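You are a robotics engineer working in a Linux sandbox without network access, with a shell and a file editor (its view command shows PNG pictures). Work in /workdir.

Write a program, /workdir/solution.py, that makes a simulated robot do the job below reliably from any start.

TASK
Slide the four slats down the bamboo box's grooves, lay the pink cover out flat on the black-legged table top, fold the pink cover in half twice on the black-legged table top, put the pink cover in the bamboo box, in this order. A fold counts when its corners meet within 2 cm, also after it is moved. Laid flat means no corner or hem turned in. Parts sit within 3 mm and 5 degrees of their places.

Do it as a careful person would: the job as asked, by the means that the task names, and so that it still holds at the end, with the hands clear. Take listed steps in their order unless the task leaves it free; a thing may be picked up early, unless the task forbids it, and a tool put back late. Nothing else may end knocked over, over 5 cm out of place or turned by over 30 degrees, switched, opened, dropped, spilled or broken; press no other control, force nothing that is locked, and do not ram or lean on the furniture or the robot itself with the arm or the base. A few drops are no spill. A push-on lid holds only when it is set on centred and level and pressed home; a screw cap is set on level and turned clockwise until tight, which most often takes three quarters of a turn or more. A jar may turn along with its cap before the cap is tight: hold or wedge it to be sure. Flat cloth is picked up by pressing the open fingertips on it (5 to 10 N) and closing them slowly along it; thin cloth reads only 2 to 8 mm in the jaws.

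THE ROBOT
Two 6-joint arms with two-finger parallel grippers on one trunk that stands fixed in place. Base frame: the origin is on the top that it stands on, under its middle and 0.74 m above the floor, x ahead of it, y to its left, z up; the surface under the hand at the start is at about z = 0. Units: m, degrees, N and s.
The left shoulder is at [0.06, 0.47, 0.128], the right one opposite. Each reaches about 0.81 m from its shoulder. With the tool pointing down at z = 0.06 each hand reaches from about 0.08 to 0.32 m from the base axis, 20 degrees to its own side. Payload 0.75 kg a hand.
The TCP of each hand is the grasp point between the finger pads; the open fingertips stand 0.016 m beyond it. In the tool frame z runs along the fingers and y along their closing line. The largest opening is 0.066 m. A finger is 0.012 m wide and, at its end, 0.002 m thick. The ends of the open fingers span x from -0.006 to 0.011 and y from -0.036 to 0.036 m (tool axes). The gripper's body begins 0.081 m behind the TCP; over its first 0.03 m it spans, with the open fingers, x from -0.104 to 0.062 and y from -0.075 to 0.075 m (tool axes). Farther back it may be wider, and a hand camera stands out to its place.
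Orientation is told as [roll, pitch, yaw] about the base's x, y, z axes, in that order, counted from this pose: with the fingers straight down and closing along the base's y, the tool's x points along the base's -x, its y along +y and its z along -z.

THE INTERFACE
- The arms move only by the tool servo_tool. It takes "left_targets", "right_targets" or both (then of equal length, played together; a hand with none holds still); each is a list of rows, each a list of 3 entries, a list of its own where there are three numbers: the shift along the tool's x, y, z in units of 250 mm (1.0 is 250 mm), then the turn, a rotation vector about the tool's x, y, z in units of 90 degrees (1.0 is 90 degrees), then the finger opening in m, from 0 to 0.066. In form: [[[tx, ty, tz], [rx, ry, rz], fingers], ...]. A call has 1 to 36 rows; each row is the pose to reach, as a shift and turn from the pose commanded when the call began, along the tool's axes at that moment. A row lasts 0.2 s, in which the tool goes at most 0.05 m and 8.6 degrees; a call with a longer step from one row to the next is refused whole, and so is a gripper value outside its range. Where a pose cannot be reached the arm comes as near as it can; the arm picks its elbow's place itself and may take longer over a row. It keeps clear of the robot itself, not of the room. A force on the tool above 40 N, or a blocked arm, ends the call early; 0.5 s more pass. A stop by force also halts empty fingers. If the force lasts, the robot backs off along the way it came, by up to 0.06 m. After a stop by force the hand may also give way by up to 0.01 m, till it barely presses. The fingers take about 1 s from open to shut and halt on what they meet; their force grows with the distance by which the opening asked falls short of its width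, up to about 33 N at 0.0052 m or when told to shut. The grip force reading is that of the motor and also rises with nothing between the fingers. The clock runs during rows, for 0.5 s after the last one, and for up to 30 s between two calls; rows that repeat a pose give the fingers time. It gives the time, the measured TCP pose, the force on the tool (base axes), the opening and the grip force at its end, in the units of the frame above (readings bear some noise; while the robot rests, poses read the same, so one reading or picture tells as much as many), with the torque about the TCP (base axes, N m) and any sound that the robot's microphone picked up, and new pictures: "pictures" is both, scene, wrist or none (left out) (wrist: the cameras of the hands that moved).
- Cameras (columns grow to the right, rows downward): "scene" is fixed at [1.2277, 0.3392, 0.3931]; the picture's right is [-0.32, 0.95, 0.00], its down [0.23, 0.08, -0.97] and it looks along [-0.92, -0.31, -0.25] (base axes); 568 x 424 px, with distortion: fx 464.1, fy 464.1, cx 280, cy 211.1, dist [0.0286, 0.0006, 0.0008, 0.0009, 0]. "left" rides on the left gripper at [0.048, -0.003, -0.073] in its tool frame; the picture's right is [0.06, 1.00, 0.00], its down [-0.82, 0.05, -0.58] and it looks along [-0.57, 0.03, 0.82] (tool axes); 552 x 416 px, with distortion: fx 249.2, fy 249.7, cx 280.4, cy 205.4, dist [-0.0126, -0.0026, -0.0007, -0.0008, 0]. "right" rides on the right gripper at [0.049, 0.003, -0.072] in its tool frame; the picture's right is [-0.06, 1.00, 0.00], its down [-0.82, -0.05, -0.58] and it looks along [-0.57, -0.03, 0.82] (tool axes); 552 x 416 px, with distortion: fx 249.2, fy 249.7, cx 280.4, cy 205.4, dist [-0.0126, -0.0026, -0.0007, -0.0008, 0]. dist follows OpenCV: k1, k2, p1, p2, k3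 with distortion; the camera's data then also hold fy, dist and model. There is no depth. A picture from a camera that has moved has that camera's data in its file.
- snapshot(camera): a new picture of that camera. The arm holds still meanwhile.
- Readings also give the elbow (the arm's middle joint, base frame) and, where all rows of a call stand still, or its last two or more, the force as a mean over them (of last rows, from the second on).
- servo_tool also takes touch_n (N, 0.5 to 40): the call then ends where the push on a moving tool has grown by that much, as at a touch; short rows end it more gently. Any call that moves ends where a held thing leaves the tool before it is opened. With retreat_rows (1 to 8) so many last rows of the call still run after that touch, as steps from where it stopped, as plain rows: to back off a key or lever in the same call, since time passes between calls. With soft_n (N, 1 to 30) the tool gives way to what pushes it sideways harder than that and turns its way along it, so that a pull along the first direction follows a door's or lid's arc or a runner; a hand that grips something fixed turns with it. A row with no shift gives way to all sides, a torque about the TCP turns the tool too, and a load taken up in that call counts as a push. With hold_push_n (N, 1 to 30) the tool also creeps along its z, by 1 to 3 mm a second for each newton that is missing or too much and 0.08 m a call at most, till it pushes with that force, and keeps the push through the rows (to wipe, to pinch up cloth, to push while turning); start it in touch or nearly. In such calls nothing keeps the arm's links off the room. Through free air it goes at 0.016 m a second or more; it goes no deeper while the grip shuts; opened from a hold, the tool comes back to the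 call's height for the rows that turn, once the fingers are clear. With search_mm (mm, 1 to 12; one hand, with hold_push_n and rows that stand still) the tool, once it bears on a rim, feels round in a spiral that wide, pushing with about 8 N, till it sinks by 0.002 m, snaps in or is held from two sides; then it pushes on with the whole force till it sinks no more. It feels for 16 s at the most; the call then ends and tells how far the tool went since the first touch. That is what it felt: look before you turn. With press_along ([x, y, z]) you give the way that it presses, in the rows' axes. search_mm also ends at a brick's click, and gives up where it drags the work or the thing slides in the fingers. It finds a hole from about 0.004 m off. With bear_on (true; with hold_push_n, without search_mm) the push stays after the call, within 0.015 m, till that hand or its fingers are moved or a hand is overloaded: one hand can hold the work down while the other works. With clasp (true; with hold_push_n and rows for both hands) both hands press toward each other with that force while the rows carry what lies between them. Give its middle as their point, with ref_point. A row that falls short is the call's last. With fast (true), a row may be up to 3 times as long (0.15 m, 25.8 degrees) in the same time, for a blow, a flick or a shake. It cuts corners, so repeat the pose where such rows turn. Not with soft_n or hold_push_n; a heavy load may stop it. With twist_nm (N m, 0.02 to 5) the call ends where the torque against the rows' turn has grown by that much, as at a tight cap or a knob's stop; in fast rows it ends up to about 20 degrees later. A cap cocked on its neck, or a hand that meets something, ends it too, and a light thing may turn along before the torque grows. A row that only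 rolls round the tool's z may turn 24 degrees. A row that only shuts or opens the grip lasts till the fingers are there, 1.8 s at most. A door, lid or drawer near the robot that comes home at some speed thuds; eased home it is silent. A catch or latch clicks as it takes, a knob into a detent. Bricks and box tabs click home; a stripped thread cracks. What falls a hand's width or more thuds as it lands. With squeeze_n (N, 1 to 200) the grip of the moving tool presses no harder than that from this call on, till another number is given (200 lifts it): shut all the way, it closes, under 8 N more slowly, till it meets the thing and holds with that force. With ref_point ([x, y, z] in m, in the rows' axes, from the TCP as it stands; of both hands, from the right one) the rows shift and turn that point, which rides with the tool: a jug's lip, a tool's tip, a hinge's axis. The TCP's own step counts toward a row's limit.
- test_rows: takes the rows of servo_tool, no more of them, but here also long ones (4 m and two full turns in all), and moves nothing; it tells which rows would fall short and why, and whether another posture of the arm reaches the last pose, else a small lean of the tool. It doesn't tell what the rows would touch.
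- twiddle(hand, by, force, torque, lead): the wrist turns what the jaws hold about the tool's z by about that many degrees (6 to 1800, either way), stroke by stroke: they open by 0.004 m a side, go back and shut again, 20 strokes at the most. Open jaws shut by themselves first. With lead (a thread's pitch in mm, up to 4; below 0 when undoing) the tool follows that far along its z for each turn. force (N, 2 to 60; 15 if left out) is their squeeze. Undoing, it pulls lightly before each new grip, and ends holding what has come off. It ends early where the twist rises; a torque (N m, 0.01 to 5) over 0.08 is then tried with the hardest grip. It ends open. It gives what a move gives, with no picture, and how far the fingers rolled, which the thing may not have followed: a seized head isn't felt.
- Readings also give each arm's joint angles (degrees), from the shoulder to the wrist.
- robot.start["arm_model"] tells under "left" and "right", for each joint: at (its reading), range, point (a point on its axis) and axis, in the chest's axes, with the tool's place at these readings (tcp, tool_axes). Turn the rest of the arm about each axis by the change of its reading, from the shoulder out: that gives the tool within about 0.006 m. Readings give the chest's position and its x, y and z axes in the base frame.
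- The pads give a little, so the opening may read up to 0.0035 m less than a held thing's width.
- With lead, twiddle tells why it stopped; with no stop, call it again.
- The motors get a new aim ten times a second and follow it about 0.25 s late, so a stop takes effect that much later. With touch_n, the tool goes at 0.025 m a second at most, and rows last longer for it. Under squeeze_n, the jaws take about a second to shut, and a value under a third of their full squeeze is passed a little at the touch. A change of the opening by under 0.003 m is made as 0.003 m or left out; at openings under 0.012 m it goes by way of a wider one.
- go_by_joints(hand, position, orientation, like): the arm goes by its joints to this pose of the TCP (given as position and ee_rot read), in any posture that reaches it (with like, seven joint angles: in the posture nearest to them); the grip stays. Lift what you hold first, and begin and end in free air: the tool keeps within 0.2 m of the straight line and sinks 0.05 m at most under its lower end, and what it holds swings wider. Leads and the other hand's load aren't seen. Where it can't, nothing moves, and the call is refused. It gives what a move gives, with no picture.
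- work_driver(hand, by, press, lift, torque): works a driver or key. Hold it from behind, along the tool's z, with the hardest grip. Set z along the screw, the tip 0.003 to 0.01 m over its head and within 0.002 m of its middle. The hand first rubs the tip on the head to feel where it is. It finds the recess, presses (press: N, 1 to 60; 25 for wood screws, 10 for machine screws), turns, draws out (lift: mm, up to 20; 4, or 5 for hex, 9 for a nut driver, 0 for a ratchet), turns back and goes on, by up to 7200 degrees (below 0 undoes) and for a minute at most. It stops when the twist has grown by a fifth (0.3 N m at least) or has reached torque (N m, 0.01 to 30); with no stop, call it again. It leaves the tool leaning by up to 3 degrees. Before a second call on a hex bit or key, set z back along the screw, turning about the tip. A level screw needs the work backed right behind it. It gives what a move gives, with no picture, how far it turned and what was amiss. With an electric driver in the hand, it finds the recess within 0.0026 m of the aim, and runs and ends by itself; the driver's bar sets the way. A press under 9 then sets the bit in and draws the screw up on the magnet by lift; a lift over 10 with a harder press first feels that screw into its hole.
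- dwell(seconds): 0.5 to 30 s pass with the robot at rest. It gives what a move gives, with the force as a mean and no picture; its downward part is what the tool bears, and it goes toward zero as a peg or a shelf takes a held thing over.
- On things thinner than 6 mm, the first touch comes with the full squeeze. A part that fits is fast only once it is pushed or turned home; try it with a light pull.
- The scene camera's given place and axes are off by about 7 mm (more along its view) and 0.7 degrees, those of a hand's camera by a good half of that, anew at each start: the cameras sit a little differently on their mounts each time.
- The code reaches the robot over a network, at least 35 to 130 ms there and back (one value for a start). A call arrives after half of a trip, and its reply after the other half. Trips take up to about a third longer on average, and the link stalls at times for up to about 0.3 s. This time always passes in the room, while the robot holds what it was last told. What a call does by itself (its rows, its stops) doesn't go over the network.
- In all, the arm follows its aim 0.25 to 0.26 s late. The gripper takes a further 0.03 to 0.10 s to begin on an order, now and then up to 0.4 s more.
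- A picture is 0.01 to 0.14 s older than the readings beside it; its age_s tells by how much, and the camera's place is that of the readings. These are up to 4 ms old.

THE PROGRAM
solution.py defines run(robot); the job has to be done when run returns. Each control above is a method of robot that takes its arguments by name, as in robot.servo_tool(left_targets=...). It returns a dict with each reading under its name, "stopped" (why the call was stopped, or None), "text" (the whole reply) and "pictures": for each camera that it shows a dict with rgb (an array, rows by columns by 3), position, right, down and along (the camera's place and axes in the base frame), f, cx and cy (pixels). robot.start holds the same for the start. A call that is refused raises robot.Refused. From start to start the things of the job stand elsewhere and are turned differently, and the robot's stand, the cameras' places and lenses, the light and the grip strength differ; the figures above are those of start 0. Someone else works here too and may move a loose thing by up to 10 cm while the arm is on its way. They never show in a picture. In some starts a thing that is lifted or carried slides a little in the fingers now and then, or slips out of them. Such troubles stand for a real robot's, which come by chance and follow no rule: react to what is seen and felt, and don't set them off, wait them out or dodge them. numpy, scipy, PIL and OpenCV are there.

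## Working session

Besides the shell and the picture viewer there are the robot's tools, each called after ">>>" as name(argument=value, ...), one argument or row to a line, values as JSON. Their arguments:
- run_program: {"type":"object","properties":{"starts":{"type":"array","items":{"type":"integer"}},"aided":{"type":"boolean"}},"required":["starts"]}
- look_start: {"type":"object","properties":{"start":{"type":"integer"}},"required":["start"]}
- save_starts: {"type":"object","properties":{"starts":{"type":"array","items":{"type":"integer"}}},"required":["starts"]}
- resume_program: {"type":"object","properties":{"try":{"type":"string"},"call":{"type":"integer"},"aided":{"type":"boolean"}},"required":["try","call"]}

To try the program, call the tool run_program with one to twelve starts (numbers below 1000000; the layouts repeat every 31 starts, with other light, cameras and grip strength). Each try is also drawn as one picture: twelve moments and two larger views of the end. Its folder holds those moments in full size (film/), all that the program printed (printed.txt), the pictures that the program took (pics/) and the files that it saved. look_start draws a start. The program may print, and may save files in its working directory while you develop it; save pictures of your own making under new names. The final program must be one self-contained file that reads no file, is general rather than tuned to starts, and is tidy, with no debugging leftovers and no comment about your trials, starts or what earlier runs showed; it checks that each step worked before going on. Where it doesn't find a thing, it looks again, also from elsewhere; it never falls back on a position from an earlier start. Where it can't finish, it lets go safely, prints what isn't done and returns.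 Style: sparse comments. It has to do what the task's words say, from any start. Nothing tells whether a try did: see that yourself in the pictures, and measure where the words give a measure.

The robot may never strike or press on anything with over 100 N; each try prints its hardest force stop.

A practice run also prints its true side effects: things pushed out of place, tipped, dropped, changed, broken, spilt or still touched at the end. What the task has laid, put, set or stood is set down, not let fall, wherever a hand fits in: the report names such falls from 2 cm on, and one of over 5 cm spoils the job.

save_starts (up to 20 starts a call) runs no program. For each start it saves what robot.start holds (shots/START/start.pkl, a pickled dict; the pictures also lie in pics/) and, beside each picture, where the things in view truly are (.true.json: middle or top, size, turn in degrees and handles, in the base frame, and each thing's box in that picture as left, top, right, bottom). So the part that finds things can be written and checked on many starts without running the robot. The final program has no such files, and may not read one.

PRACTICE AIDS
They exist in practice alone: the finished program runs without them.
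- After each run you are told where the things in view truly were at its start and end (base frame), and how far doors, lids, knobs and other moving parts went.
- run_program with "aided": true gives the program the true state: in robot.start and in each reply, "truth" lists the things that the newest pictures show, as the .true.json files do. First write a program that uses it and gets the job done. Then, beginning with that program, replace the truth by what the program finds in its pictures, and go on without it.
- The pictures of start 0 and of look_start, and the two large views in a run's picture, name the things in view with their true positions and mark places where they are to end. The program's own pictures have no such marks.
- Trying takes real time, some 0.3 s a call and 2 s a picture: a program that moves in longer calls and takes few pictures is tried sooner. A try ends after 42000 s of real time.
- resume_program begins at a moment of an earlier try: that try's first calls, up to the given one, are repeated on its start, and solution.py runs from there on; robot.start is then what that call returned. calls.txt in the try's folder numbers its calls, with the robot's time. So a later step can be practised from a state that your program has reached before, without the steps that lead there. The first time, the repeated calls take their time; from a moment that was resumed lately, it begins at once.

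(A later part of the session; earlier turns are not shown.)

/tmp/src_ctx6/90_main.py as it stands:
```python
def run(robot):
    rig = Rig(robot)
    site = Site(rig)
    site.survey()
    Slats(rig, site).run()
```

```bash
cd /workdir && cat src/60_cloth.py src/90_main.py
```

```text
# ---------------------------------------------------------------- the cover

BODY = np.array([(x, y, z) for x in np.arange(-0.1, 0.07, 0.02) for y in np.arange(-0.07, 0.08, 0.02)
                 for z in (-0.085, -0.11, -0.135) if min(abs(x), abs(y)) < 0.035])


def leaning(p, yaw, *leans):
    """Shut fingertips at p, the hand leaning toward each level vector by its length in degrees."""
    T = tool((0, 0, 0), yaw) @ shift(z=-TIP)
    for lean in leans:
        T = pose(R=rot(np.cross(UP, np.radians(lean)))) @ T
    return pose(p) @ T


def reaching(arm, p, yaw, lean=np.zeros(3), need=8):
    """The same, leaning toward the shoulder as much more or less as the joints need."""
    home = unit(flat(arm.shoulder - p))
    for extra in sorted(np.arange(-30, 80, 1.5), key=abs):
        T = leaning(p, yaw, lean + extra * home)
        if arm.margin(T) > need:
            break
    return T


class Bite:
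    """One fingertip pins the cloth while the other comes in along the table and gathers up its edge."""
    # layers to take (0: just the top one of several) -> opening, depth from the edge, push, greatest lean, the pin's creep
    KINDS = {0: (0.03, 0.042, 6, 0, 0), 1: (0.044, 0.035, 6, 3, 0.003), 2: (0.054, 0.043, 8, 6, 0.008), 4: (OPEN, 0.058, 10, 20, 0)}

    def __init__(self, arm, edge, inward, yaw, layers, tilt=0.0, wider=0.0):
        self.arm, self.inward, self.layers = arm, inward, layers
        self.width, self.depth, self.push, self.lean, self.creep = np.add(self.KINDS[layers], (wider, wider, 0, 0, 0)).tolist()
        self.pin = edge + self.depth * inward + (0.003 * layers or 0.02) * UP
        self.yaw = wrap(yaw + wrap(heading(inward) + 90 - yaw, 180))
        self.side = np.cross(UP, inward) * np.sign(np.cross(UP, inward) @ (arm.shoulder - self.pin))
        for self.tilt in np.arange(tilt, 46, 1.5):
            self.start = self.at(self.width)
            self.margin = min(map(arm.margin, (self.start, self.at(0.005), shift(z=0.03) @ self.start)))
            if self.margin > 6:
                break
        self.body = carry(self.start, BODY)

    def at(self, width):
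        """The pose at this opening; the hand leans more as it shuts, to keep the outer fingertip down."""
        lean = min(self.lean, math.degrees(0.003 * self.layers / width))
        T = leaning(self.pin, self.yaw, self.tilt * self.side, -lean * self.inward)
        return T @ shift(y=-np.sign(T[:3, 1] @ self.inward) * width / 2)

    def left_behind(self, view):
        """Whether a layer still lies where the edge was taken up."""
        spots = flat(self.pin) - np.outer(np.linspace(0.005, self.depth - 0.018, 6), self.inward) + 0.005 * UP
        uv = view.pixels(spots)[None]
        cloth = sample(tints(view), uv)[0, :, 0] > 0.17
        log('LEFT', self.arm.name, np.round(sample(tints(view), uv)[0, :, 0], 2), sample(view.hidden, uv)[0].astype(int)); im = view.rgb[..., ::-1].copy(); [cv2.circle(im, tuple(u), 2, (0, 255, 0), 1) for u in uv[0].astype(int).tolist()]; show('left', im)  #D
        return cloth.mean() > 0.4


class Cloth:
    """Spreads the cover in the lane between the box and the rack, folds it there and stows it."""
    NEAR = 0.125
    # layers -> the bites' distance from the sides, the hands' tilt, and how far short, aside and slack the edge is set down
    FOLDS = {1: (0.015, 0, -0.004, 0.0072, 0.005), 2: (0.024, 27, -0.001, 0.004, 0)}

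    def __init__(self, rig, site):
        self.rig, self.site = rig, site
        self.giver, self.taker = site.nearest['rack'], site.nearest['box']
        self.lane = (site.places['box'] + site.places['rack'])[1, 3] / 2
        self.lays, self.misses, self.limit, self.way = 0, 0, 0.018, None

    def look(self, z):
        rig, views, cover = self.rig, [], None
        for x, y, height, tilt in ((0.31, 0.25, 0.37, 16), (0.24, 0.25, 0.37, 25), (0.38, 0.25, 0.3, 12),
                                   (0.31, 0.25, 0.26, -12), (0.3, 0.4, 0.28, -12)):
            rig.move({a: tool((x, self.lane + y * a.side, height), -90 * a.side, -tilt) for a in rig.arms}, grip=OPEN, hold=2)
            if rig.stopped not in (None, 'out of reach'):
                rig.park()
                continue
            views += [rig.look(a) for a in rig.arms]
            cover = Cover(views, z)
            if cover.found and cover.unseen.sum() < 3:
                break
        if not (cover and cover.found):
            raise Failed('the cover was not found')
        seen({0.004: 'flat%d' % self.lays, 0.009: 'fold1', 0.018: 'fold2'}[z], cover, views, self)  #D
        return cover

    def make_room(self):
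        """Slides the empty rack a little aside if the cover would not lie flat between it and the box."""
        rig, arm, side = self.rig, self.giver, self.giver.side
        rack = self.site.places['rack'] @ turn(yaw=180 * (self.site.places['rack'][0, 0] < 0))
        square = np.array([(1, 1, 0), (1, -1, 0), (-1, 1, 0), (-1, -1, 0)])
        edge = (side * carry(rack, square * [*RACK_HALF, 0])[:, 1]).min()
        wall = (side * carry(self.site.places['box'], square * BOX_HALF)[:, 1]).max()
        need = min(0.035, SIDE + 0.06 - (edge - wall))
        log('ROOM', r1([edge * 1e3, wall * 1e3, need * 1e3]))  #D
        if need > 0.008:
            spot = rack @ shift(-side * 0.035 * np.clip(heading(rack[:3, 0]) / 10, -1, 1), -side * (RACK_HALF[1] + 0.015), 0.012)
            T = spot @ leaning((0, 0, 0), 0)
            rig.move({arm: [shift(z=0.1) @ T, T]}, grip=0.0)
            rig.move({arm: shift(y=side * (0.017 + need)) @ T}, step=0.008)
            rig.move({arm: [shift(y=side * need) @ T, shift(y=side * need, z=0.1) @ T]})
            edge += need
        self.lane = side * min((edge + wall) / 2, wall + SIDE / 2 + 0.035)

    def pinch(self, bites):
        """Takes the cover up a little way; with several layers, checks that none has stayed down."""
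        rig, arms = self.rig, [b.arm for b in bites]
        above = {b.arm: shift(z=0.014) @ b.start for b in bites}
        rig.move({a: [shift(z=0.04) @ T, T] for a, T in above.items()}, grip={b.arm: b.width for b in bites})
        rig.settle(above, 0.002, tries=3)
        rig.move({b.arm: shift(z=0.001) @ b.start for b in bites}, step=0.004)
        shut = np.clip(np.arange(-4 if bites[0].layers else -13, 11) / 9, 0, 1)
        plans = {b.arm: [(pose(s * b.creep * b.inward) @ b.at(b.width + (0.005 - b.width) * s) @ inv(b.start) @ b.arm.aim,
                          b.width * (1 - g), b.arm.lean, b.arm.goal) for s, g in zip(shut[1:], shut)] for b in bites}
        if not rig.play(plans, 0.0, dict(hold_push_n=bites[0].push)):
            rig.grip({a: 0.0 for a in arms})
        log('PINCH', [(b.arm.name, b.arm.width, round(b.tilt), round(b.margin), r1((carry(b.arm.pose, (0, 0, TIP)) - b.pin) * 1e3)) for b in bites])  #D

        def lifted(z, inward):
            return {b.arm: reaching(b.arm, flat(b.pin) + inward * b.inward + z * UP, b.yaw, b.tilt * b.side) for b in bites}

        if min(a.width for a in arms) > EMPTY:
            if bites[0].layers < 2:
                return True
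            self.follow([lifted(0.03, 0.006), lifted(0.065, 0.03)], step=0.015, hold=1)
            if not any([b.left_behind(rig.look(b.arm)) for b in bites]):
                return True
        rig.move(lifted(0.018, -0.004), step=0.012, trust=0)
        self.release({b.arm: -b.inward for b in bites}, 0.03)
        return False

    def follow(self, goals, **options):
        """Carries the cover along a path of poses for each hand."""
        log('margins', [[round(a.margin(g[a])) for g in goals] for a in goals[0]])  #D
        self.rig.move({a: [g[a] for g in goals] for a in goals[0]}, trust=0, **options)
        if min(a.width for a in goals[0]) < EMPTY or self.rig.stopped not in (None, 'out of reach'):
            raise Slipped

    def release(self, ways, width=0.024):
        """Opens a little and rises away along these level vectors, which lets the gathered edge drop open."""
        self.rig.grip({a: [0.013, width, width] for a in ways})
        self.rig.move({a: [pose(0.008 * u + 0.015 * UP) @ a.goal, pose(0.02 * u + 0.04 * UP) @ a.goal, shift(z=0.07) @ a.goal]
                       for a, u in ways.items()}, step=0.012, trust=0)

    def both(self, middle, half, yaw=0.0, tilt=0.0, lean=0.0):
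        """Poses in which the two hands hold a hem taut and level."""
        F = pose(middle) @ turn(yaw=yaw)
        return {a: F @ shift(y=half * a.side) @ turn(pitch=lean) @ leaning((0, 0, 0), -90 * a.side, (0, tilt * a.side, 0))
                for a in self.rig.arms}

    def hems(self, cover, layered):
        """Pairs of bites on one hem, the most promising first, with half their span and how far that is off centre."""
        options, tips = [], cover.tips()
        for i, j in itertools.permutations(tips, 2):
            length = (j - i) % len(cover.outline) * cover.STEP
            if not 0.16 < length < SIDE + 0.08:
                continue
            kinks = sum(tips[k] > 70 for k in cover.run(i, 0.04, length - 0.04) if k in tips)
            hemmed = cover.hem[cover.run(i, 0, length)].mean()
            if cover.is_oblong() and (kinks or hemmed < 0.4):
                continue
            merit = 4 * hemmed - 12 * max(0, abs(length - SIDE) - 0.015) - 3 * kinks
            spots, whole = [], length > 0.24
            for k, way in ((i, 1), (j, -1)):
                clean = 65 < tips[k] < 110 and cover.hem[cover.run(k, -0.03, 0.03)].mean() > 0.9
                inset = 0.015 + 0.015 * layered if clean else 0.07 if whole else 0.025
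                point, inward = cover.line(cover.run(k, way * max(0.01, inset - 0.03), way * (inset + 0.04)))
                along = way * np.cross(inward, UP)
                edge = point + along * (inset - along @ (point - cover.outline[k]))
                merit += 0.5 * clean + cover.hem[cover.run(k, way * (inset - 0.015), way * (inset + 0.015))].mean()
                spots.append((edge, inward, inset))
            for sense in (1, -1):
                left, right = spots[::sense]
                span = left[0] - right[0] + 0.04 * (left[1] - right[1])
                tilt = np.clip(270 * (0.245 - np.linalg.norm(span)), 0, 30)
                if np.linalg.norm(span) > 0.12 and unit(span)[1] > (0.1 if np.linalg.norm(span) > 0.2 else 0.7):
                    bites = [Bite(a, edge, inward, heading(sense * inward) - 90 * a.side, 0 if layered else 1, tilt,
                                  0.003 * self.misses) for a, (edge, inward, _) in zip(self.rig.arms, (left, right))]
                    clearance = np.linalg.norm(bites[0].body[:, None] - bites[1].body, axis=2).min()
                    if clearance > 0.03 and all(b.margin > 6 and self.roomy(b) for b in bites):
                        cost = sum(b.tilt for b in bites) / 100 - unit(span)[1] - 0.1 * sense - merit
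                        apart = SIDE - left[2] - right[2] if whole else np.linalg.norm(span)
                        options.append((cost, bites, apart / 2, 0.7 * (right[2] - left[2])))
        options.sort(key=lambda o: o[0])
        log('HEMS', [(round(-m, 2), [r1(b.pin[:2] * 1e3) + [round(b.yaw)] for b in bs], round(h, 3)) for m, bs, h, _ in options[:3]])  #D
        return [o[1:] for o in options]

    def roomy(self, bite, inside=False):
        """Whether the hand keeps off the robot's trunk and the box, or off its walls if the fingers may go inside."""
        T = inv(self.site.places['box']) @ bite.start
        out = np.abs(carry(T, [(0, y * (bite.width / 2 + 0.025), 0) for y in (-1, 1)])[:, :2]).max(1)
        body, camera = (np.linalg.norm(np.maximum(np.abs(carry(T, P)) - [BOX_HALF, BOX_HALF, POST_TOP], 0), axis=-1).min()
                        for P in (BODY, bite.arm.lens[:3, 3]))
        return ((out.min() > BOX_HALF + 0.008 or inside and out.max() < POST_IN) and body > 0.004 and camera > 0.018
                and np.linalg.norm(bite.body[:, :2], axis=1).min() > 0.05)

    def lay(self, bites, half, aside):
        """Hangs the cover up by one hem and trails it out along the lane."""
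        y, least = self.lane + aside, 270 * (0.245 - 2 * half)
        self.follow([{b.arm: reaching(b.arm, b.pin + 0.045 * UP, b.yaw, b.tilt * b.side) for b in bites}], step=0.02)
        x = (bites[0].pin[0] + bites[1].pin[0]) / 2
        self.follow([self.both((0.4 * x + 0.07, y, 0.23), half - 0.002, 0, max(20, least)),
                     self.both((0.08, y, 0.37), half, 0, 32)], hold=3, step=0.03)
        peek(self.rig, 'hang')  #D
        path = [self.both((x, y, z), half, 0, max(tilt, least), lean) for x, z, tilt, lean in
                ((0.12, 0.345, 30, 0), (0.22, 0.27, 25, 0), (0.34, 0.15, 12, 3), (0.44, 0.05, 3, 3), (0.49, 0.016, 0, 3))]
        self.follow(path[:2], step=0.025)
        self.follow(path[2:], step=0.02, hold=1)
        log('LAID', [(a.width, r1((a.pose - a.goal)[:3, 3] * 1e3)) for a in self.rig.arms])  #D
        self.release({a: np.array([0.5, 0, 0]) for a in self.rig.arms}, 0.03)

    def is_flat(self, cover):
        c = cover.corners()
        edges = np.roll(c, -1, 0) - c
        sides = np.linalg.norm(edges, axis=1)
        dent = (np.cross(edges[:, None] / sides[:, None, None], cover.outline - c[:, None])[..., 2]).min(0).max()
        distances = np.linalg.norm(cover.outline[:, None] - c, axis=2)
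        turned_in = (cover.read(cover.white, cover.outline + 0.028 * cover.inward) > 0.5) & (distances.min(1) > 0.03)
        log('FLAT', r1(sides * 1e3), round(cover.area / SIDE ** 2, 3), r1(dent * 1e3), r1(distances.min(0).max() * 1e3), int((~cover.hem).sum()), int(turned_in.sum()), r1(heading(edges[1] - edges[3])))  #D
        return (sides.min() > SIDE - 0.014 and cover.area > 0.965 * SIDE ** 2 and dent < 0.013
                and distances.min(0).max() < 0.008 and (~cover.hem).sum() < 10 and turned_in.sum() < 4)

    def corners_meet(self, cover, watched):
        """Each hand's camera looks straight down on one corner of the folded cover."""
        c, gaps = cover.corners(), []
        self.rig.move({a: vantage(c[watched[a]] + cover.z * UP, -90 * a.side, 22, 0.18) if a in watched else a.rest
                       for a in self.rig.arms}, hold=2)
        for arm, k in watched.items():
            view, out = self.rig.look(arm), unit(unit(c[k] - c[k - 1]) + unit(c[k] - c[k - 3]))
            keep('close%d' % (cover.z * 1e3), [view], truth_now(), self, out=out, z=cover.z)  #D
            gaps.append(corner_gap(view, out, cover.z))
        return max(gaps) < self.limit

    def is_folded(self, cover, before, folds):
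        """Whether the top layer is whole, and its near corners lie on those that were on top before."""
        misses, share = (cover.face() - before.face())[:2], cover.top.sum() * cover.CELL ** 2 * 2 ** folds / SIDE ** 2
        log('FOLDED', folds, round(cover.area * 2 ** folds / SIDE ** 2, 3), round(share, 3), r1(misses[:, :2] * 1e3))  #D
        return (share > 0.7 and cover.area * 2 ** folds < 1.2 * SIDE ** 2 and np.linalg.norm(misses, axis=1).max() < self.limit
                and self.corners_meet(cover, {a: k for k, a in enumerate(self.rig.arms) if k >= folds - 1}))

    def spread(self, cover):
        layered = cover.area < 0.65 * SIDE ** 2 and self.lays > 0 and (cover.is_oblong() or self.lays % 3 == 0)
        options = self.hems(cover, layered)[:3]
        rank, self.misses = self.misses, self.misses + 1
        if rank >= len(options):
            self.fetch(cover, rank - len(options))
            return
        bites, half, aside = options[rank]
        if self.pinch(bites):
            self.lays, self.misses = self.lays + 1, 0
            self.lay(bites, half, aside)

    def fetch(self, cover, rank):
        """One hand takes the cover where it can, best at a corner, hangs it up and trails it out across the lane."""
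        arm = min(self.rig.arms, key=lambda a: np.linalg.norm(a.shoulder - cover.middle))
        tips, bites = cover.tips(), []
        places = [*tips, *range(0, len(cover.outline), 12)]
        for k in sorted(places, key=lambda k: -(k in tips) - 2 * cover.hem[cover.run(k, -0.04, 0.04)].mean()):
            bite = Bite(arm, cover.outline[k] + 0.012 * (cover.inward[k] + UP), cover.inward[k], -90 * arm.side, 0, wider=0.02)
            if bite.margin > 6 and self.roomy(bite, True) and cover.read(cover.mask, bite.pin)[0] > 0.5:
                bites.append(bite)
        if not bites:
            raise Failed('the cover lies out of reach')
        bite = bites[rank % len(bites)]
        log('FETCH', arm.name, len(bites), r1(bite.pin * 1e3), round(bite.yaw))  #D
        self.rig.move({a: a.rest for a in self.rig.arms})
        if self.pinch([bite]):
            self.misses = 0
            way = [(bite.pin + [0.25, self.lane, 0.7]) / 2] + [(x, self.lane + y * arm.side, z) for x, y, z in (
                (0.2, -0.08, 0.52), (0.2, -0.1, 0.38), (0.29, 0.02, 0.2), (0.41, 0.15, 0.02))]
            path = [{arm: reaching(arm, p, -70 * arm.side)} for p in way]
            self.follow([{arm: reaching(arm, bite.pin + 0.1 * UP, bite.yaw)}] + path[:2], step=0.025, hold=3)
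            peek(self.rig, 'fetch')  #D
            self.follow(path[2:], step=0.025)
            self.release({arm: np.zeros(3)}, 0.03)

    def land(self, path, way):
        """Follows a path slowly, making up on its last leg for how far the hands lag or sag before it."""
        self.follow(path[:-1], step=0.015, hold=1)
        misses = {a: (a.pose - a.goal)[:3, 3] for a in path[-1]}
        across = np.cross(UP, way)
        drift = np.mean(list(misses.values()), 0) @ across
        last = {a: pose(across * (misses[a] @ across - drift) - misses[a]) @ T for a, T in path[-1].items()}
        self.follow([last], step=0.01, hold=1)
        log('DOWN', [(a.width, r1(misses[a] * 1e3), r1((a.pose - T)[:3, 3] * 1e3)) for a, T in path[-1].items()])  #D

    def fold(self, cover, layers):
        """Both hands bring the far edge onto the near one.

        The outer layer falls short in the second fold, so the first one is set a little aside to share that out."""
        inset, tilt, short, aside, slack = self.FOLDS[layers]
        c = cover.corners()
        far, near = unit(c[3] - c[2]), unit(c[0] - c[1])
        back, out = np.cross(UP, far), np.cross(near, UP)
        bites = [Bite(a, cover.rim(p - inset * a.side * far, back), back, -90 * a.side, layers, tilt)
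                 for a, p in zip(self.rig.arms, (c[3], c[2]))]
        if not self.pinch(bites):
            return False
        peek(self.rig, 'bit%d' % layers)  #D
        start, half = flat(bites[0].pin + bites[1].pin) / 2, np.linalg.norm(bites[0].pin - bites[1].pin) / 2 + 0.001
        end = (c[0] + c[1]) / 2 + (bites[0].depth + short) * out + aside * near
        path = [self.both(start + s * (end - start) + (z + 0.012 * s * (layers - 1)) * UP, half - slack * s * s,
                          heading(s * (out + back) - back), tilt, -lean)
                for s, z, lean in ((0.025, 0.03, 0), (0.125, 0.07, 0), (0.29, 0.12, 0), (0.5, 0.142, 0), (0.72, 0.125, 10),
                                   (0.87, 0.075, 15), (0.94, 0.04, 17), (1, 0.02, 17))]
        self.follow(path[layers - 1:4], step=0.025)
        peek(self.rig, 'apex%d' % layers)  #D
        self.land(path[4:], out)
        peek(self.rig, 'down%d' % layers)  #D
        self.release({a: -out for a in self.rig.arms})
        return True

    def turn_strip(self, cover):
        """Presses on both ends of the once folded cover and slides it round to lie lengthwise."""
        rig, c = self.rig, cover.corners()
        along = max(c[0] + c[3] - c[1] - c[2], c[0] + c[1] - c[2] - c[3], key=np.linalg.norm)
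        start, yaw, goal = c.mean(0), heading(along) - 90, np.array([self.NEAR + SIDE / 2, -0.035, 0])

        def at(s, z):
            F = pose(start + s * (goal - start)) @ turn(yaw=yaw + s * wrap(90 - yaw))
            return {a: reaching(a, carry(F, (-0.04 * a.side, 0.138 * a.side, z)), heading(F[:3, 0]) - 90 * a.side)
                    for a in rig.arms}

        rig.move({a: [at(0, 0.06)[a], at(0, 0.02)[a]] for a in rig.arms}, grip=0.0)
        rig.move(at(0, 0.008), step=0.004)
        rig.move({a: [at(s, 0.008)[a] for s in np.clip(np.arange(-2, 31) / 30, 0, 1)] for a in rig.arms}, trust=0, hold_push_n=5)
        rig.move({a: shift(z=0.06) @ a.goal for a in rig.arms}, step=0.015)

    def stow(self, cover):
        """One hand takes all four corners, and trails the folded cover into the box along its diagonal."""
        rig, arm, c = self.rig, self.taker, cover.corners()
        out = unit(unit(c[0] - c[1]) + unit(c[2] - c[1]))
        rig.move({self.giver: self.giver.rest, arm: vantage(self.site.places['box'][:3, 3], 90, 10, 0.3)}, hold=2)
        self.site.sight(arm, 'box')
        bite = Bite(arm, c[1], out, 135, 4)
        if not self.pinch([bite]):
            return False
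        pin = flat(bite.pin)
        self.follow([{arm: reaching(arm, pin + s * out + z * UP, bite.yaw)}
                     for s, z in ((0.06, 0.15), (0.11, 0.23), (0.11, 0.3))], step=0.018)
        peek(rig, 'shang')  #D
        box = self.site.places['box']
        way = self.way = max(((box @ turn(yaw=45 + 90 * k))[:3, 0] for k in range(4)), key=lambda v: v @ out)
        yaw = bite.yaw + wrap(heading(way) - heading(out))
        end = box[:3, 3] + FLOOR * UP + (bite.depth - SIDE / 8 ** 0.5 - 0.007) * way
        path = [{arm: reaching(arm, end + s * way + z * UP, yaw, -lean * way)} for s, z, lean in
                ((0.17, 0.295, 0), (0.205, 0.235, 0), (0.15, 0.19, 0), (0.08, 0.125, 5), (0.025, 0.06, 8), (0, 0.028, 8))]
        self.follow(path[:1], step=0.025, hold=4)
        self.follow(path[1:2], step=0.02, hold=3)
        self.follow(path[2:], step=0.012, hold=1)
        self.release({arm: -0.3 * way}, 0.03)
        return True

    def is_stowed(self):
        """Whether the cover lies inside the walls with its corners still together."""
        rig, arm, box, views = self.rig, self.taker, self.site.places['box'], []
        for yaw, x in ((90, 0), (0, 0.02), (0, -0.03)):
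            rig.move({arm: vantage(box[:3, 3] + [x, 0, 0.02], yaw, 5, 0.31)}, grip=OPEN, hold=2)
            views.append(rig.look(arm))
        cover = Cover(views, FLOOR + 0.018)
        if not cover.found:
            return False
        seen('end', cover, views, self)  #D
        log('INBOX', r1(np.abs(carry(inv(box), cover.outline)[:, :2]).max(0) * 1e3), round(cover.area * 4 / SIDE ** 2, 3))  #D
        if np.abs(carry(inv(box), cover.outline)[:, :2]).max() > GROOVE_AT + 0.008 or abs(4 * cover.area / SIDE ** 2 - 1.03) > 0.15:
            return False
        return self.corners_meet(cover, {arm: (cover.corners() @ self.way).argmin()})

    def put_down(self):
        """Sets down what the hands still hold."""
        holding = [a for a in self.rig.arms if a.opening == 0 and a.width > EMPTY]
        if holding:
            self.rig.move({a: shift(z=0.05 - a.pose[2, 3]) @ a.pose for a in holding}, step=0.02)
        self.release({a: np.zeros(3) for a in self.rig.arms}, 0.03)

    def run(self):
        """Checks each step by the next look at the cover, and begins afresh where one has gone wrong."""
        self.make_room()
        folds, before = 0, None
        for _ in range(120):
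            cover = self.look((0.004, 0.009, 0.018)[folds])
            if before is not None and not self.is_folded(cover, before, folds):
                folds, self.limit = 0, self.limit + 0.0003
            before, c = None, cover.corners()
            try:
                if folds == 0 and not self.is_flat(cover):
                    self.spread(cover)
                elif folds == 1 and np.linalg.norm(c[0] - c[1]) > np.linalg.norm(c[1] - c[2]):
                    self.turn_strip(cover)
                elif folds < 2:
                    if self.fold(cover, folds + 1):
                        folds, before = folds + 1, cover
                elif self.stow(cover):
                    if self.is_stowed():
                        return
                    folds, self.limit = 0, self.limit + 0.0003
            except Slipped:
                log('SLIPPED', self.rig.stopped, [a.width for a in self.rig.arms])  #D
                self.put_down()
                folds = 0
        raise Failed('the cover would not fold')


def run(robot):
    rig = Rig(robot)
    site = Site(rig)
    try:
        site.survey()
        Slats(rig, site).run()
        Cloth(rig, site).run()
    except Exception as error:
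        undone = ['the cover is not folded and in the box']
        if len(site.walls) < 4:
            undone.insert(0, '%d of the slats are not in the box' % (4 - len(site.walls)))
        print('Not done: %s (%s).' % ('; '.join(undone), str(error) or type(error).__name__))
        log(__import__('traceback').format_exc())  #D
    try:
        rig.set_down()
        rig.park()
    except robot.Refused as error:
        print('The hands could not be parked: %s' % error)
```

```bash
cd /workdir && cat src/50_sight.py src/20_robot.py; cat dev/fs.py
```

```text
# ---------------------------------------------------------------- the cover in pictures

SIDE, HEM, EMPTY = 0.376, 0.011, 0.0022


def tints(view, dark=0.45):
    """Per pixel, how much bluer than the wood it is and how much paler than the cover's pink."""
    colour = np.log(view.image + 8)
    red, blue = colour[..., 0] - colour[..., 1], colour[..., 2] - colour[..., 1]
    lit = view.image[..., 0] > dark * np.median(view.image[..., 0][view.hidden < 0.5])
    clear = lit & (view.hidden < 0.5)
    wood = clear & (np.abs(blue - np.percentile(blue[clear], 25)) < 0.06)
    blue = (blue - np.median(blue[wood])) * lit
    pink = clear & (blue > 0.14) & (red > np.median(red[wood]) + 0.02)
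    pale = (np.median(red[pink]) if pink.sum() > 200 else 1.0) - red
    return np.dstack([blue, pale]).astype(np.float32)


def largest(mask, weights):
    """The connected part of a mask that holds the most weight, with its holes filled."""
    count, labels = cv2.connectedComponents(mask.astype(np.uint8), connectivity=4)
    best = np.bincount(labels.ravel(), (weights * mask).ravel(), count).argmax()
    contours, _ = cv2.findContours(((labels == best) & (mask > 0)).astype(np.uint8), cv2.RETR_EXTERNAL, cv2.CHAIN_APPROX_NONE)
    return cv2.drawContours(np.zeros(mask.shape, np.uint8), contours, -1, 1, -1)


def bends(P, span):
    """Degrees by which a closed line turns left at each point, taken over this many points each way."""
    before, after = P - np.roll(P, span, 0), np.roll(P, -span, 0) - P
    return np.degrees(np.arctan2(np.cross(before, after)[:, 2], (before * after).sum(1)))


def corner_gap(view, out, z):
    """How far apart the layers' corners lie that show from right above; they point along out."""
    tint = cv2.GaussianBlur(tints(view, 0.2), (0, 0), 0.7)
    cloth = (tint[..., 0] > 0.14) & (view.hidden < 0.5)
    pink = cv2.morphologyEx((cloth & (tint[..., 1] < 0.11)).astype(np.uint8), cv2.MORPH_OPEN, disc(3))

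    def rim(mask):
        contour = max(cv2.findContours(largest(mask, pink), cv2.RETR_EXTERNAL, cv2.CHAIN_APPROX_NONE)[0], key=len)
        return view.ground(contour[:, 0], z)

    face, P = rim(pink), rim(cv2.morphologyEx(cloth.astype(np.uint8), cv2.MORPH_OPEN, disc(1)))
    top = face[(face @ out).argmax()] + 1.55 * HEM * out
    bend, chord = bends(P, 5), np.roll(P, -5, 0) - np.roll(P, 5, 0)
    sharp = (bend > 45) & (bend >= np.max([np.roll(bend, k) for k in range(-4, 5)], 0))
    sharp &= np.abs(chord @ out) < 0.5 * np.linalg.norm(chord, axis=1)
    corners = np.vstack([top, P[sharp & (np.linalg.norm(P - top, axis=1) < np.where(bends(P, 12) > 45, 0.05, 0.028))]])
    gap_seen(view, P, face, corners)  #D
    return np.linalg.norm(corners[:, None] - corners, axis=2).max()


class Cover:
    """The cover from above, pieced together from several views as if it lay at height z."""
    CELL, STEP, ORIGIN, SIZE = 0.00125, 0.0025, np.array([-0.05, -0.62, 0.0]), (600, 880)

    def __init__(self, views, z):
        self.z, cells = z, np.dstack([*np.indices(self.SIZE), np.zeros(self.SIZE)])
        points = self.ORIGIN + self.CELL * cells + z * UP
        nearest, tint = np.full(self.SIZE, np.inf), np.zeros((*self.SIZE, 2), np.float32)
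        for view in views:
            uv, distance = view.pixels(points), np.linalg.norm(points - view.T[:3, 3], axis=2)
            better = view.inside(uv) & (sample(view.hidden, uv) < 0.01) & (distance < nearest)
            nearest[better], tint[better] = distance[better], sample(tints(view), uv)[better]
        cloth = tint[..., 0] > 0.12
        self.pink = cv2.morphologyEx((cloth & (tint[..., 1] < 0.11)).astype(np.uint8), cv2.MORPH_OPEN, disc(2))
        self.white = (cloth & (tint[..., 1] >= 0.11)).astype(np.uint8)
        cloth = cv2.morphologyEx(cloth * cv2.dilate(self.pink, disc(24)), cv2.MORPH_OPEN, disc(1))
        self.mask = largest(cv2.morphologyEx(cloth, cv2.MORPH_CLOSE, disc(2)), self.pink)
        self.area = self.mask.sum() * self.CELL ** 2
        self.found = (self.mask & self.pink).sum() * self.CELL ** 2 > 0.004
        if self.found:
            self.outline, self.top = self.trace(self.mask), largest(self.pink, self.mask)
            self.middle = self.ORIGIN + self.CELL * cells[self.mask > 0].mean(0)
            self.inward = np.cross(UP, np.roll(self.outline, -4, 0) - np.roll(self.outline, 4, 0))
            self.inward /= np.linalg.norm(self.inward, axis=1, keepdims=True) + 1e-9
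            self.hem = sum(self.read(self.white, self.outline + k * self.inward) for k in (0.003, 0.005, 0.007, 0.009)) > 1.5
            self.unseen = self.read(np.isinf(nearest), self.outline - 0.005 * self.inward) > 0.5

    def read(self, image, points):
        cells = (np.reshape(points, (1, -1, 3)) - self.ORIGIN) / self.CELL
        return sample(image.astype(np.float32), cells[..., 1::-1])[0]

    def trace(self, mask):
        """Evenly spaced points round a mask, counterclockwise."""
        contour = max(cv2.findContours(mask, cv2.RETR_EXTERNAL, cv2.CHAIN_APPROX_NONE)[0], key=len)[:, 0, ::-1]
        P = self.ORIGIN + self.CELL * np.c_[contour, np.zeros(len(contour))]
        P = sum(np.roll(P, k, 0) for k in range(-2, 3)) / 5
        P = P[::int(np.sign(np.cross(P, np.roll(P, -1, 0))[:, 2].sum()))]
        s = np.r_[0, np.cumsum(np.linalg.norm(np.diff(P, axis=0), axis=1))]
        return np.column_stack([np.interp(np.arange(0, s[-1], self.STEP), s, p) for p in P.T])

    def run(self, start, first, last):
        """Indices of the outline from first to last metres past a start."""
        return (start + np.arange(round(min(first, last) / self.STEP), round(max(first, last) / self.STEP) + 1)) % len(self.outline)

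    def tips(self):
        """The outline's convex bends, as index -> degrees."""
        bend = bends(self.outline, 10)
        return {i: bend[i] for i in np.flatnonzero(bend > 45) if bend[self.run(i, -0.03, 0.03)].argmax() == 12}

    def line(self, indices):
        """A point on this piece of the outline and its inward normal."""
        P = self.outline[indices]
        along = np.linalg.svd(P - P.mean(0))[2][0]
        return P.mean(0), np.cross(UP, along * np.sign(along @ (P[-1] - P[0])))

    def corners(self, outline=None):
        """Near left, near right, far right and far left corner of the oblong that holds all layers."""
        P = self.outline if outline is None else outline
        yaw = wrap(cv2.minAreaRect(1000 * self.outline[:, :2].astype(np.float32))[2], 90)
        corners = []
        for k in range(4):
            F = turn(yaw=yaw + 90 * k + 90)
            local = carry(inv(F), P)
            near = local[np.linalg.norm(local - local[local.sum(1).argmax()], axis=1) < 0.045]
            corners.append(carry(F, np.percentile(near, 90, axis=0)))
        return np.array(corners)

    def is_oblong(self):
        c = self.corners()
        return self.area > 0.9 * np.cross(c[2] - c[0], c[3] - c[1])[2] / 2

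    def face(self):
        """The corners of the top layer's pink, inside its hem."""
        return self.corners(self.trace(self.top))

    def rim(self, point, inward):
        """The outermost place of the outline in line with this point."""
        d = self.outline - point
        d = d[(np.abs(d @ np.cross(UP, inward)) < 0.012) & (np.abs(d @ inward) < 0.03)]
        return point + inward * ((d @ inward).min() + 0.001 if len(d) else 0.0)
# ---------------------------------------------------------------- arms

class Arm:
    """Kinematics of one arm, with its calibration and an estimate of the pose last commanded."""
    UPPER, FORE, HAND = np.array([0.06, 0.0, 0.3]), 0.3, 0.2
    LOW = np.radians([-172, -100, 20, -170, 8, -171])
    HIGH = np.radians([172, 68, 168, 170, 122, 171])

    def __init__(self, name, start):
        self.name = name
        self.shoulder = np.add(start['arm_model'][name]['point'][1], start['chest position'])
        self.side = math.copysign(1, self.shoulder[1])
        self.rest = tool((0.3, 0.38 * self.side, 0.24))
        self.offsets, self.base, self.mount = np.zeros((3, 6))
        self.lean = np.zeros(6)
        self.update(start)
        self.opening = min(OPEN, self.width + 0.001)
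        self.aim = self.command(self.q, self.lean)
        self.goal = self.pose
        self.lens = inv(self.read) @ camera_pose(start['pictures'][name])

    def update(self, reply):
        self.read = pose(reply[self.name + '_position'], turn(*reply[self.name + '_ee_rot'])[:3, :3] @ DOWN)
        self.q = self.solve(self.read)
        self.width = reply[self.name + '_gripper_width']
        self.force = np.array(reply[self.name + '_wrist_force'])

    def chain(self, q):
        R1 = rot([0, 0, q[0]])
        R2 = R1 @ rot([0, q[1], 0])
        R3 = R1 @ rot([0, q[1] + q[2], 0])
        R4 = R3 @ rot([0, 0, q[3]])
        R5 = R4 @ rot([0, q[4], 0])
        elbow = self.shoulder + R2 @ self.UPPER
        wrist = elbow + self.FORE * R3[:, 2]
        T = pose(wrist + self.HAND * R5[:, 2], R5 @ rot([0, 0, q[5]]))
        axes = np.array([UP, R1[:, 1], R1[:, 1], R3[:, 2], R4[:, 1], R5[:, 2]])
        points = np.array([self.shoulder, self.shoulder, elbow, wrist, wrist, wrist])
        return T, np.vstack([np.cross(axes, T[:3, 3] - points).T, axes.T])

    def solve(self, T):
        w = T[:3, 3] - self.HAND * T[:3, 2] - self.shoulder
        a, b, d = np.linalg.norm(self.UPPER), self.FORE, np.linalg.norm(w)
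        swing, line = math.atan2(w[1], w[0]), math.atan2(math.hypot(w[0], w[1]), w[2])
        upper = line - math.acos(np.clip((a * a + d * d - b * b) / (2 * a * d), -1, 1))
        fore = line + math.acos(np.clip((b * b + d * d - a * a) / (2 * b * d), -1, 1))
        lift = upper - math.atan2(self.UPPER[0], self.UPPER[2])
        W = (rot([0, 0, swing]) @ rot([0, fore, 0])).T @ T[:3, :3]
        return np.array([swing, lift, fore - lift, math.atan2(W[1, 2], W[0, 2]),
                         math.acos(np.clip(W[2, 2], -1, 1)), math.atan2(W[2, 1], -W[2, 0])])

    @property
    def stand(self):
        return pose(self.shoulder) @ nudge(self.base) @ pose(-self.shoulder)

    def true_pose(self, q):
        return self.stand @ self.chain(q + self.offsets)[0]

    def joints_for(self, T):
        return self.solve(inv(self.stand) @ T) - self.offsets

    @property
    def pose(self):
        return self.true_pose(self.q)

    def margin(self, T):
        """Degrees that the nearest joint has left at this pose."""
        q = self.joints_for(T)
        return math.degrees(min((q - self.LOW).min(), (self.HIGH - q).min()))

    def command(self, q, lean):
        """The pose to command so that the soft, sticky joints come to rest at q."""
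        reach = -self.chain(q)[1][2, 1]
        sag, play = [0, -3.0 * reach, 0, 0, 0, 0], np.array([0.17, 0.45 + 1.1 * abs(reach), 0.5, 0.2, 0.26, 0.23])
        return self.chain(q + np.radians(sag + play * lean))[0]

    def between(self, A, B):
        """Poses from A to B as a function of 0..1, rolling the way that the last joint allows."""
        axis = np.cross(A[:3, 2], B[:3, 2])
        swing = unit(axis) * math.atan2(np.linalg.norm(axis), A[:3, 2] @ B[:3, 2])
        rest = (rot(swing) @ A[:3, :3]).T @ B[:3, :3]
        roll = math.atan2(rest[1, 0], rest[0, 0])

        def at(s, roll):
            return pose(A[:3, 3] + s * (B[:3, 3] - A[:3, 3]), rot(s * swing) @ A[:3, :3] @ rot([0, 0, s * roll]))

        last = [self.joints_for(at(s, roll))[5] for s in np.linspace(0, 1, 9)]
        if np.abs(np.diff(last)).max() > math.pi:
            roll -= 2 * math.pi * round((np.unwrap(last)[-1] - last[-1]) / (2 * math.pi))
        return (lambda s: at(s, roll)), math.degrees(math.hypot(np.linalg.norm(swing), roll))


class Rig:
    """Moves both arms along paths given as true poses, and takes pictures."""

    def __init__(self, robot):
        self.robot = robot
        self.left, self.right = Arm('left', robot.start), Arm('right', robot.start)
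        self.arms = [self.left, self.right]
        self.stopped = None

    def other(self, arm):
        return self.right if arm is self.left else self.left

    def move(self, paths, grip=None, step=0.035, spin=7.0, hold=0, trust=0.5, slack=1.0, **options):
        """paths: arm -> pose or poses. trust: how far the readings correct the aim. slack: share of friction made up."""
        paths = {a: (p if isinstance(p, list) else [p]) for a, p in paths.items()}
        tracks = {a: [] for a in paths}
        for i in range(max(map(len, paths.values()))):
            legs, count = {}, 1
            for a, path in paths.items():
                A, B = (tracks[a][-1] if i else a.goal), path[min(i, len(path) - 1)]
                legs[a], angle = a.between(A, B)
                count = max(count, math.ceil(np.linalg.norm(B[:3, 3] - A[:3, 3]) / step), math.ceil(angle / spin))
            for a in paths:
                tracks[a] += [legs[a](k / count) for k in range(1, count + 1)]
        plans = {}
        for a, track in tracks.items():
            q, lean, plans[a] = a.q, a.lean, []
            openings = grip.get(a) if isinstance(grip, dict) else grip
            openings = np.atleast_1d(a.opening if openings is None else openings)
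            for k in range(max(len(track) + hold, len(openings))):
                T = track[min(k, len(track) - 1)]
                new = a.joints_for(T)
                lean = np.clip(lean + (new - q) / np.radians(0.06), -1, 1)
                q = new
                plans[a].append((a.command(q, slack * lean), openings[min(k, len(openings) - 1)], lean, T))
        return self.play(plans, trust, options)

    def play(self, plans, trust, options):
        rows = {a: [] for a in plans}
        for k in range(max(map(len, plans.values()))):
            now = {a: plan[min(k, len(plan) - 1)] for a, plan in plans.items()}
            before = {a: rows[a][-1][0] if k else a.aim for a in plans}
            steps = {a: gap(before[a], now[a][0]) for a in plans}
            count = max(math.ceil(max(np.linalg.norm(v[:3]) / 0.049, np.linalg.norm(v[3:]) / 0.147, 1))
                        for v in steps.values())
            for a in plans:
                rows[a] += [(before[a] @ nudge(steps[a] * j / count), *now[a][1:]) for j in range(1, count + 1)]
        total = len(next(iter(rows.values())))
        first = 0
        while first < total:
            size = min(36, total - first)
            for a in plans:
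                turned = np.cumsum([np.linalg.norm(gap(p[0], r[0])[3:]) for p, r in
                                    zip([(a.aim,)] + rows[a][first:], rows[a][first:first + size])])
                size = min(size, int((turned < 2.8).sum()))
            targets = {}
            for a in plans:
                moves = [(gap(a.aim, r[0]), r[1]) for r in rows[a][first:first + size]]
                targets[a.name + '_targets'] = [[(v[:3] / 0.25).tolist(), (v[3:] / (math.pi / 2)).tolist(),
                                                 float(np.clip(g, 0, OPEN))] for v, g in moves]
            reply = self.robot.servo_tool(**targets, **options)
            first += size
            self.stopped = reply['stopped'] or ('out of reach' if 'out of reach' in reply['text'] else None)
            for a in self.arms:
                a.update(reply)
            for a in plans:
                a.aim, a.opening, a.lean, a.goal = rows[a][first - 1]
                if self.stopped or 'hold_push_n' in options:
                    a.lean, a.goal = np.zeros(6), a.pose
                    a.aim = a.command(a.q, a.lean)
                elif first == total:
                    a.aim = a.aim @ nudge(trust * gap(a.aim, a.command(a.q, a.lean)))
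            log('  move', reply['time'], size, self.stopped, *[(a.name[0], r1(a.pose[:3, 3] * 1e3), r1((a.pose - a.goal)[:3, 3] * 1e3), r1(np.degrees(gap(a.goal, a.pose)[3:])), a.width, r1(a.force)) for a in plans])  #D
            if self.stopped:
                log('  STOP', [l for l in reply['text'].split('\n') if not l.startswith(('left_', 'right_', 'time', 'chest')) and 'allow a turn' not in l])  #D
                return False
        return True

    def settle(self, goals, within=0.001, lever=0.1, tries=6):
        """Corrects in free air till each hand is this close to its goal."""
        for _ in range(tries):
            errors = {a: gap(T, a.pose) for a, T in goals.items()}
            far = {a: goals[a] for a, e in errors.items()
                   if max(np.linalg.norm(e[:3]), lever * np.linalg.norm(e[3:])) > within}
            if not far:
                return True
            for a in far:
                a.aim = a.command(a.q, 0.6 * a.lean)
            if not self.move(far, hold=1, trust=1.0, slack=0.6):
                return False
        return False

    def grip(self, openings, **options):
        plans = {a: [(a.aim, g, a.lean, a.goal) for g in np.atleast_1d(gs)] for a, gs in openings.items()}
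        return self.play(plans, 0.0, options)

    def set_down(self):
        """Lowers what a hand still holds onto the middle of the table."""
        over = {a: pose((0.33, 0.13 * a.side, 0.2), a.pose[:3, :3]) for a in self.arms if a.opening == 0 and a.width > 0.002}
        if over:
            self.move({a: [shift(z=max(0, 0.15 - a.pose[2, 3])) @ a.pose, T] for a, T in over.items()})
            self.move({a: shift(z=-0.18) @ T for a, T in over.items()}, step=0.01, touch_n=10)

    def let_go(self):
        """Opens both hands and draws them back and up."""
        self.grip({a: min(OPEN, max(a.opening, a.width + 0.025)) for a in self.arms})
        for a in self.arms:
            T = a.pose @ shift(z=-0.04 * (a.pose[2, 3] < 0.2))
            self.move({a: [T, shift(z=max(0, 0.2 - T[2, 3])) @ T]}, step=0.02)

    def park(self):
        self.let_go()
        self.move({a: a.rest for a in self.arms})

    def look(self, arm):
        return View(self.robot.snapshot(camera=arm.name)['pictures'][arm.name], arm)


"""fs.py RUNPREFIX [q]: per cycle, fold offsets by truth (layers ordered bottom..top) with the estimates"""
import sys,glob,re,ast,numpy as np,itertools
np.set_printoptions(precision=1,suppress=True,linewidth=200)
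A={}
for d in sorted([x for p in sys.argv[1].split(',') for x in glob.glob(f'/workdir/runs/{p}*')],key=lambda d:(d.split('/')[-1][:3],int(d.split('start')[1]))):
    out=[]; o=None; name=d.split('/')[-1].replace('start',''); lines=[]; lays=''; var=''
    for l in open(d+'/dbg.txt'):
        l=l.replace('np.float64','')
        if l.startswith('FETCH'): lays+='f'
        if l.startswith('LAID'): lays+='L'
        if l.startswith('SLIPPED'): out.append('SLIP')
        if l.startswith('VARIANT'): var=l.split()[1]
        if l.startswith('  STOP') and 'passed its limit' in l: out.append('STOP')
        if l.startswith('FOLDED'): e=ast.literal_eval(l[l.index('['):]); out.append('~%d,%d %d,%d'%tuple(np.round(e))); A.setdefault('est'+l[7],[]).append(e)
        if l.startswith('GAP'): out.append('~'+l.split()[1])
        m=re.match(r'TRUE (\S+) (\[\[.*\]\]) (\S+)',l)
        if not m: continue
        tag,c=m[1],np.array(ast.literal_eval(m[2]))
        if tag.startswith('flat'):
            m=c.mean(0); o=np.argsort([(np.degrees(np.arctan2(*(p-m)[1::-1]))-90)%360 for p in c])
            if any('|' in x for x in out): lines.append(out); out=[]
        elif o is None: continue
        elif tag=='fold1':
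            c=c[o]; u=(c[0]-c[1])[:2]/np.linalg.norm((c[0]-c[1])[:2]); R=np.array([[u[1],-u[0]],u]); e=np.r_[R@(c[3]-c[0])[:2],R@(c[2]-c[1])[:2]]
            out.append(var+' '+lays+' | 1: L%d,%d R%d,%d'%tuple(e.round())); lays=''; A.setdefault('1 '+var,[]).append(e)
        elif tag=='turned': c=c[o]; e=np.r_[(c[3]-c[0])[:2],(c[2]-c[1])[:2]]; A.setdefault('t',[]).append(e)
        elif tag in('fold2','end'):
            c=c[o][[0,3,2,1]]; e=c[1:]-c[0]; sp=max(np.linalg.norm((a-b)[:2]) for a,b in itertools.combinations(c,2))
            out.append(f'| {tag[0] if tag!="fold2" else 2}: '+' '.join('%d,%d'%tuple(x[:2]) for x in e)+f' [{sp:.0f}]'); A.setdefault(tag+' '+var,[]).append(np.r_[e[:,:2].ravel(),sp])
    if len(sys.argv)<3:
        for x in lines+[out+[lays]]: print(name,' '.join(x))
for k,v in sorted(A.items()):
    v=np.array(v); med=np.median(v,0); print(k,len(v),'med',med,'sd',np.sqrt(np.minimum((v-med)**2,15**2).mean(0)))
```

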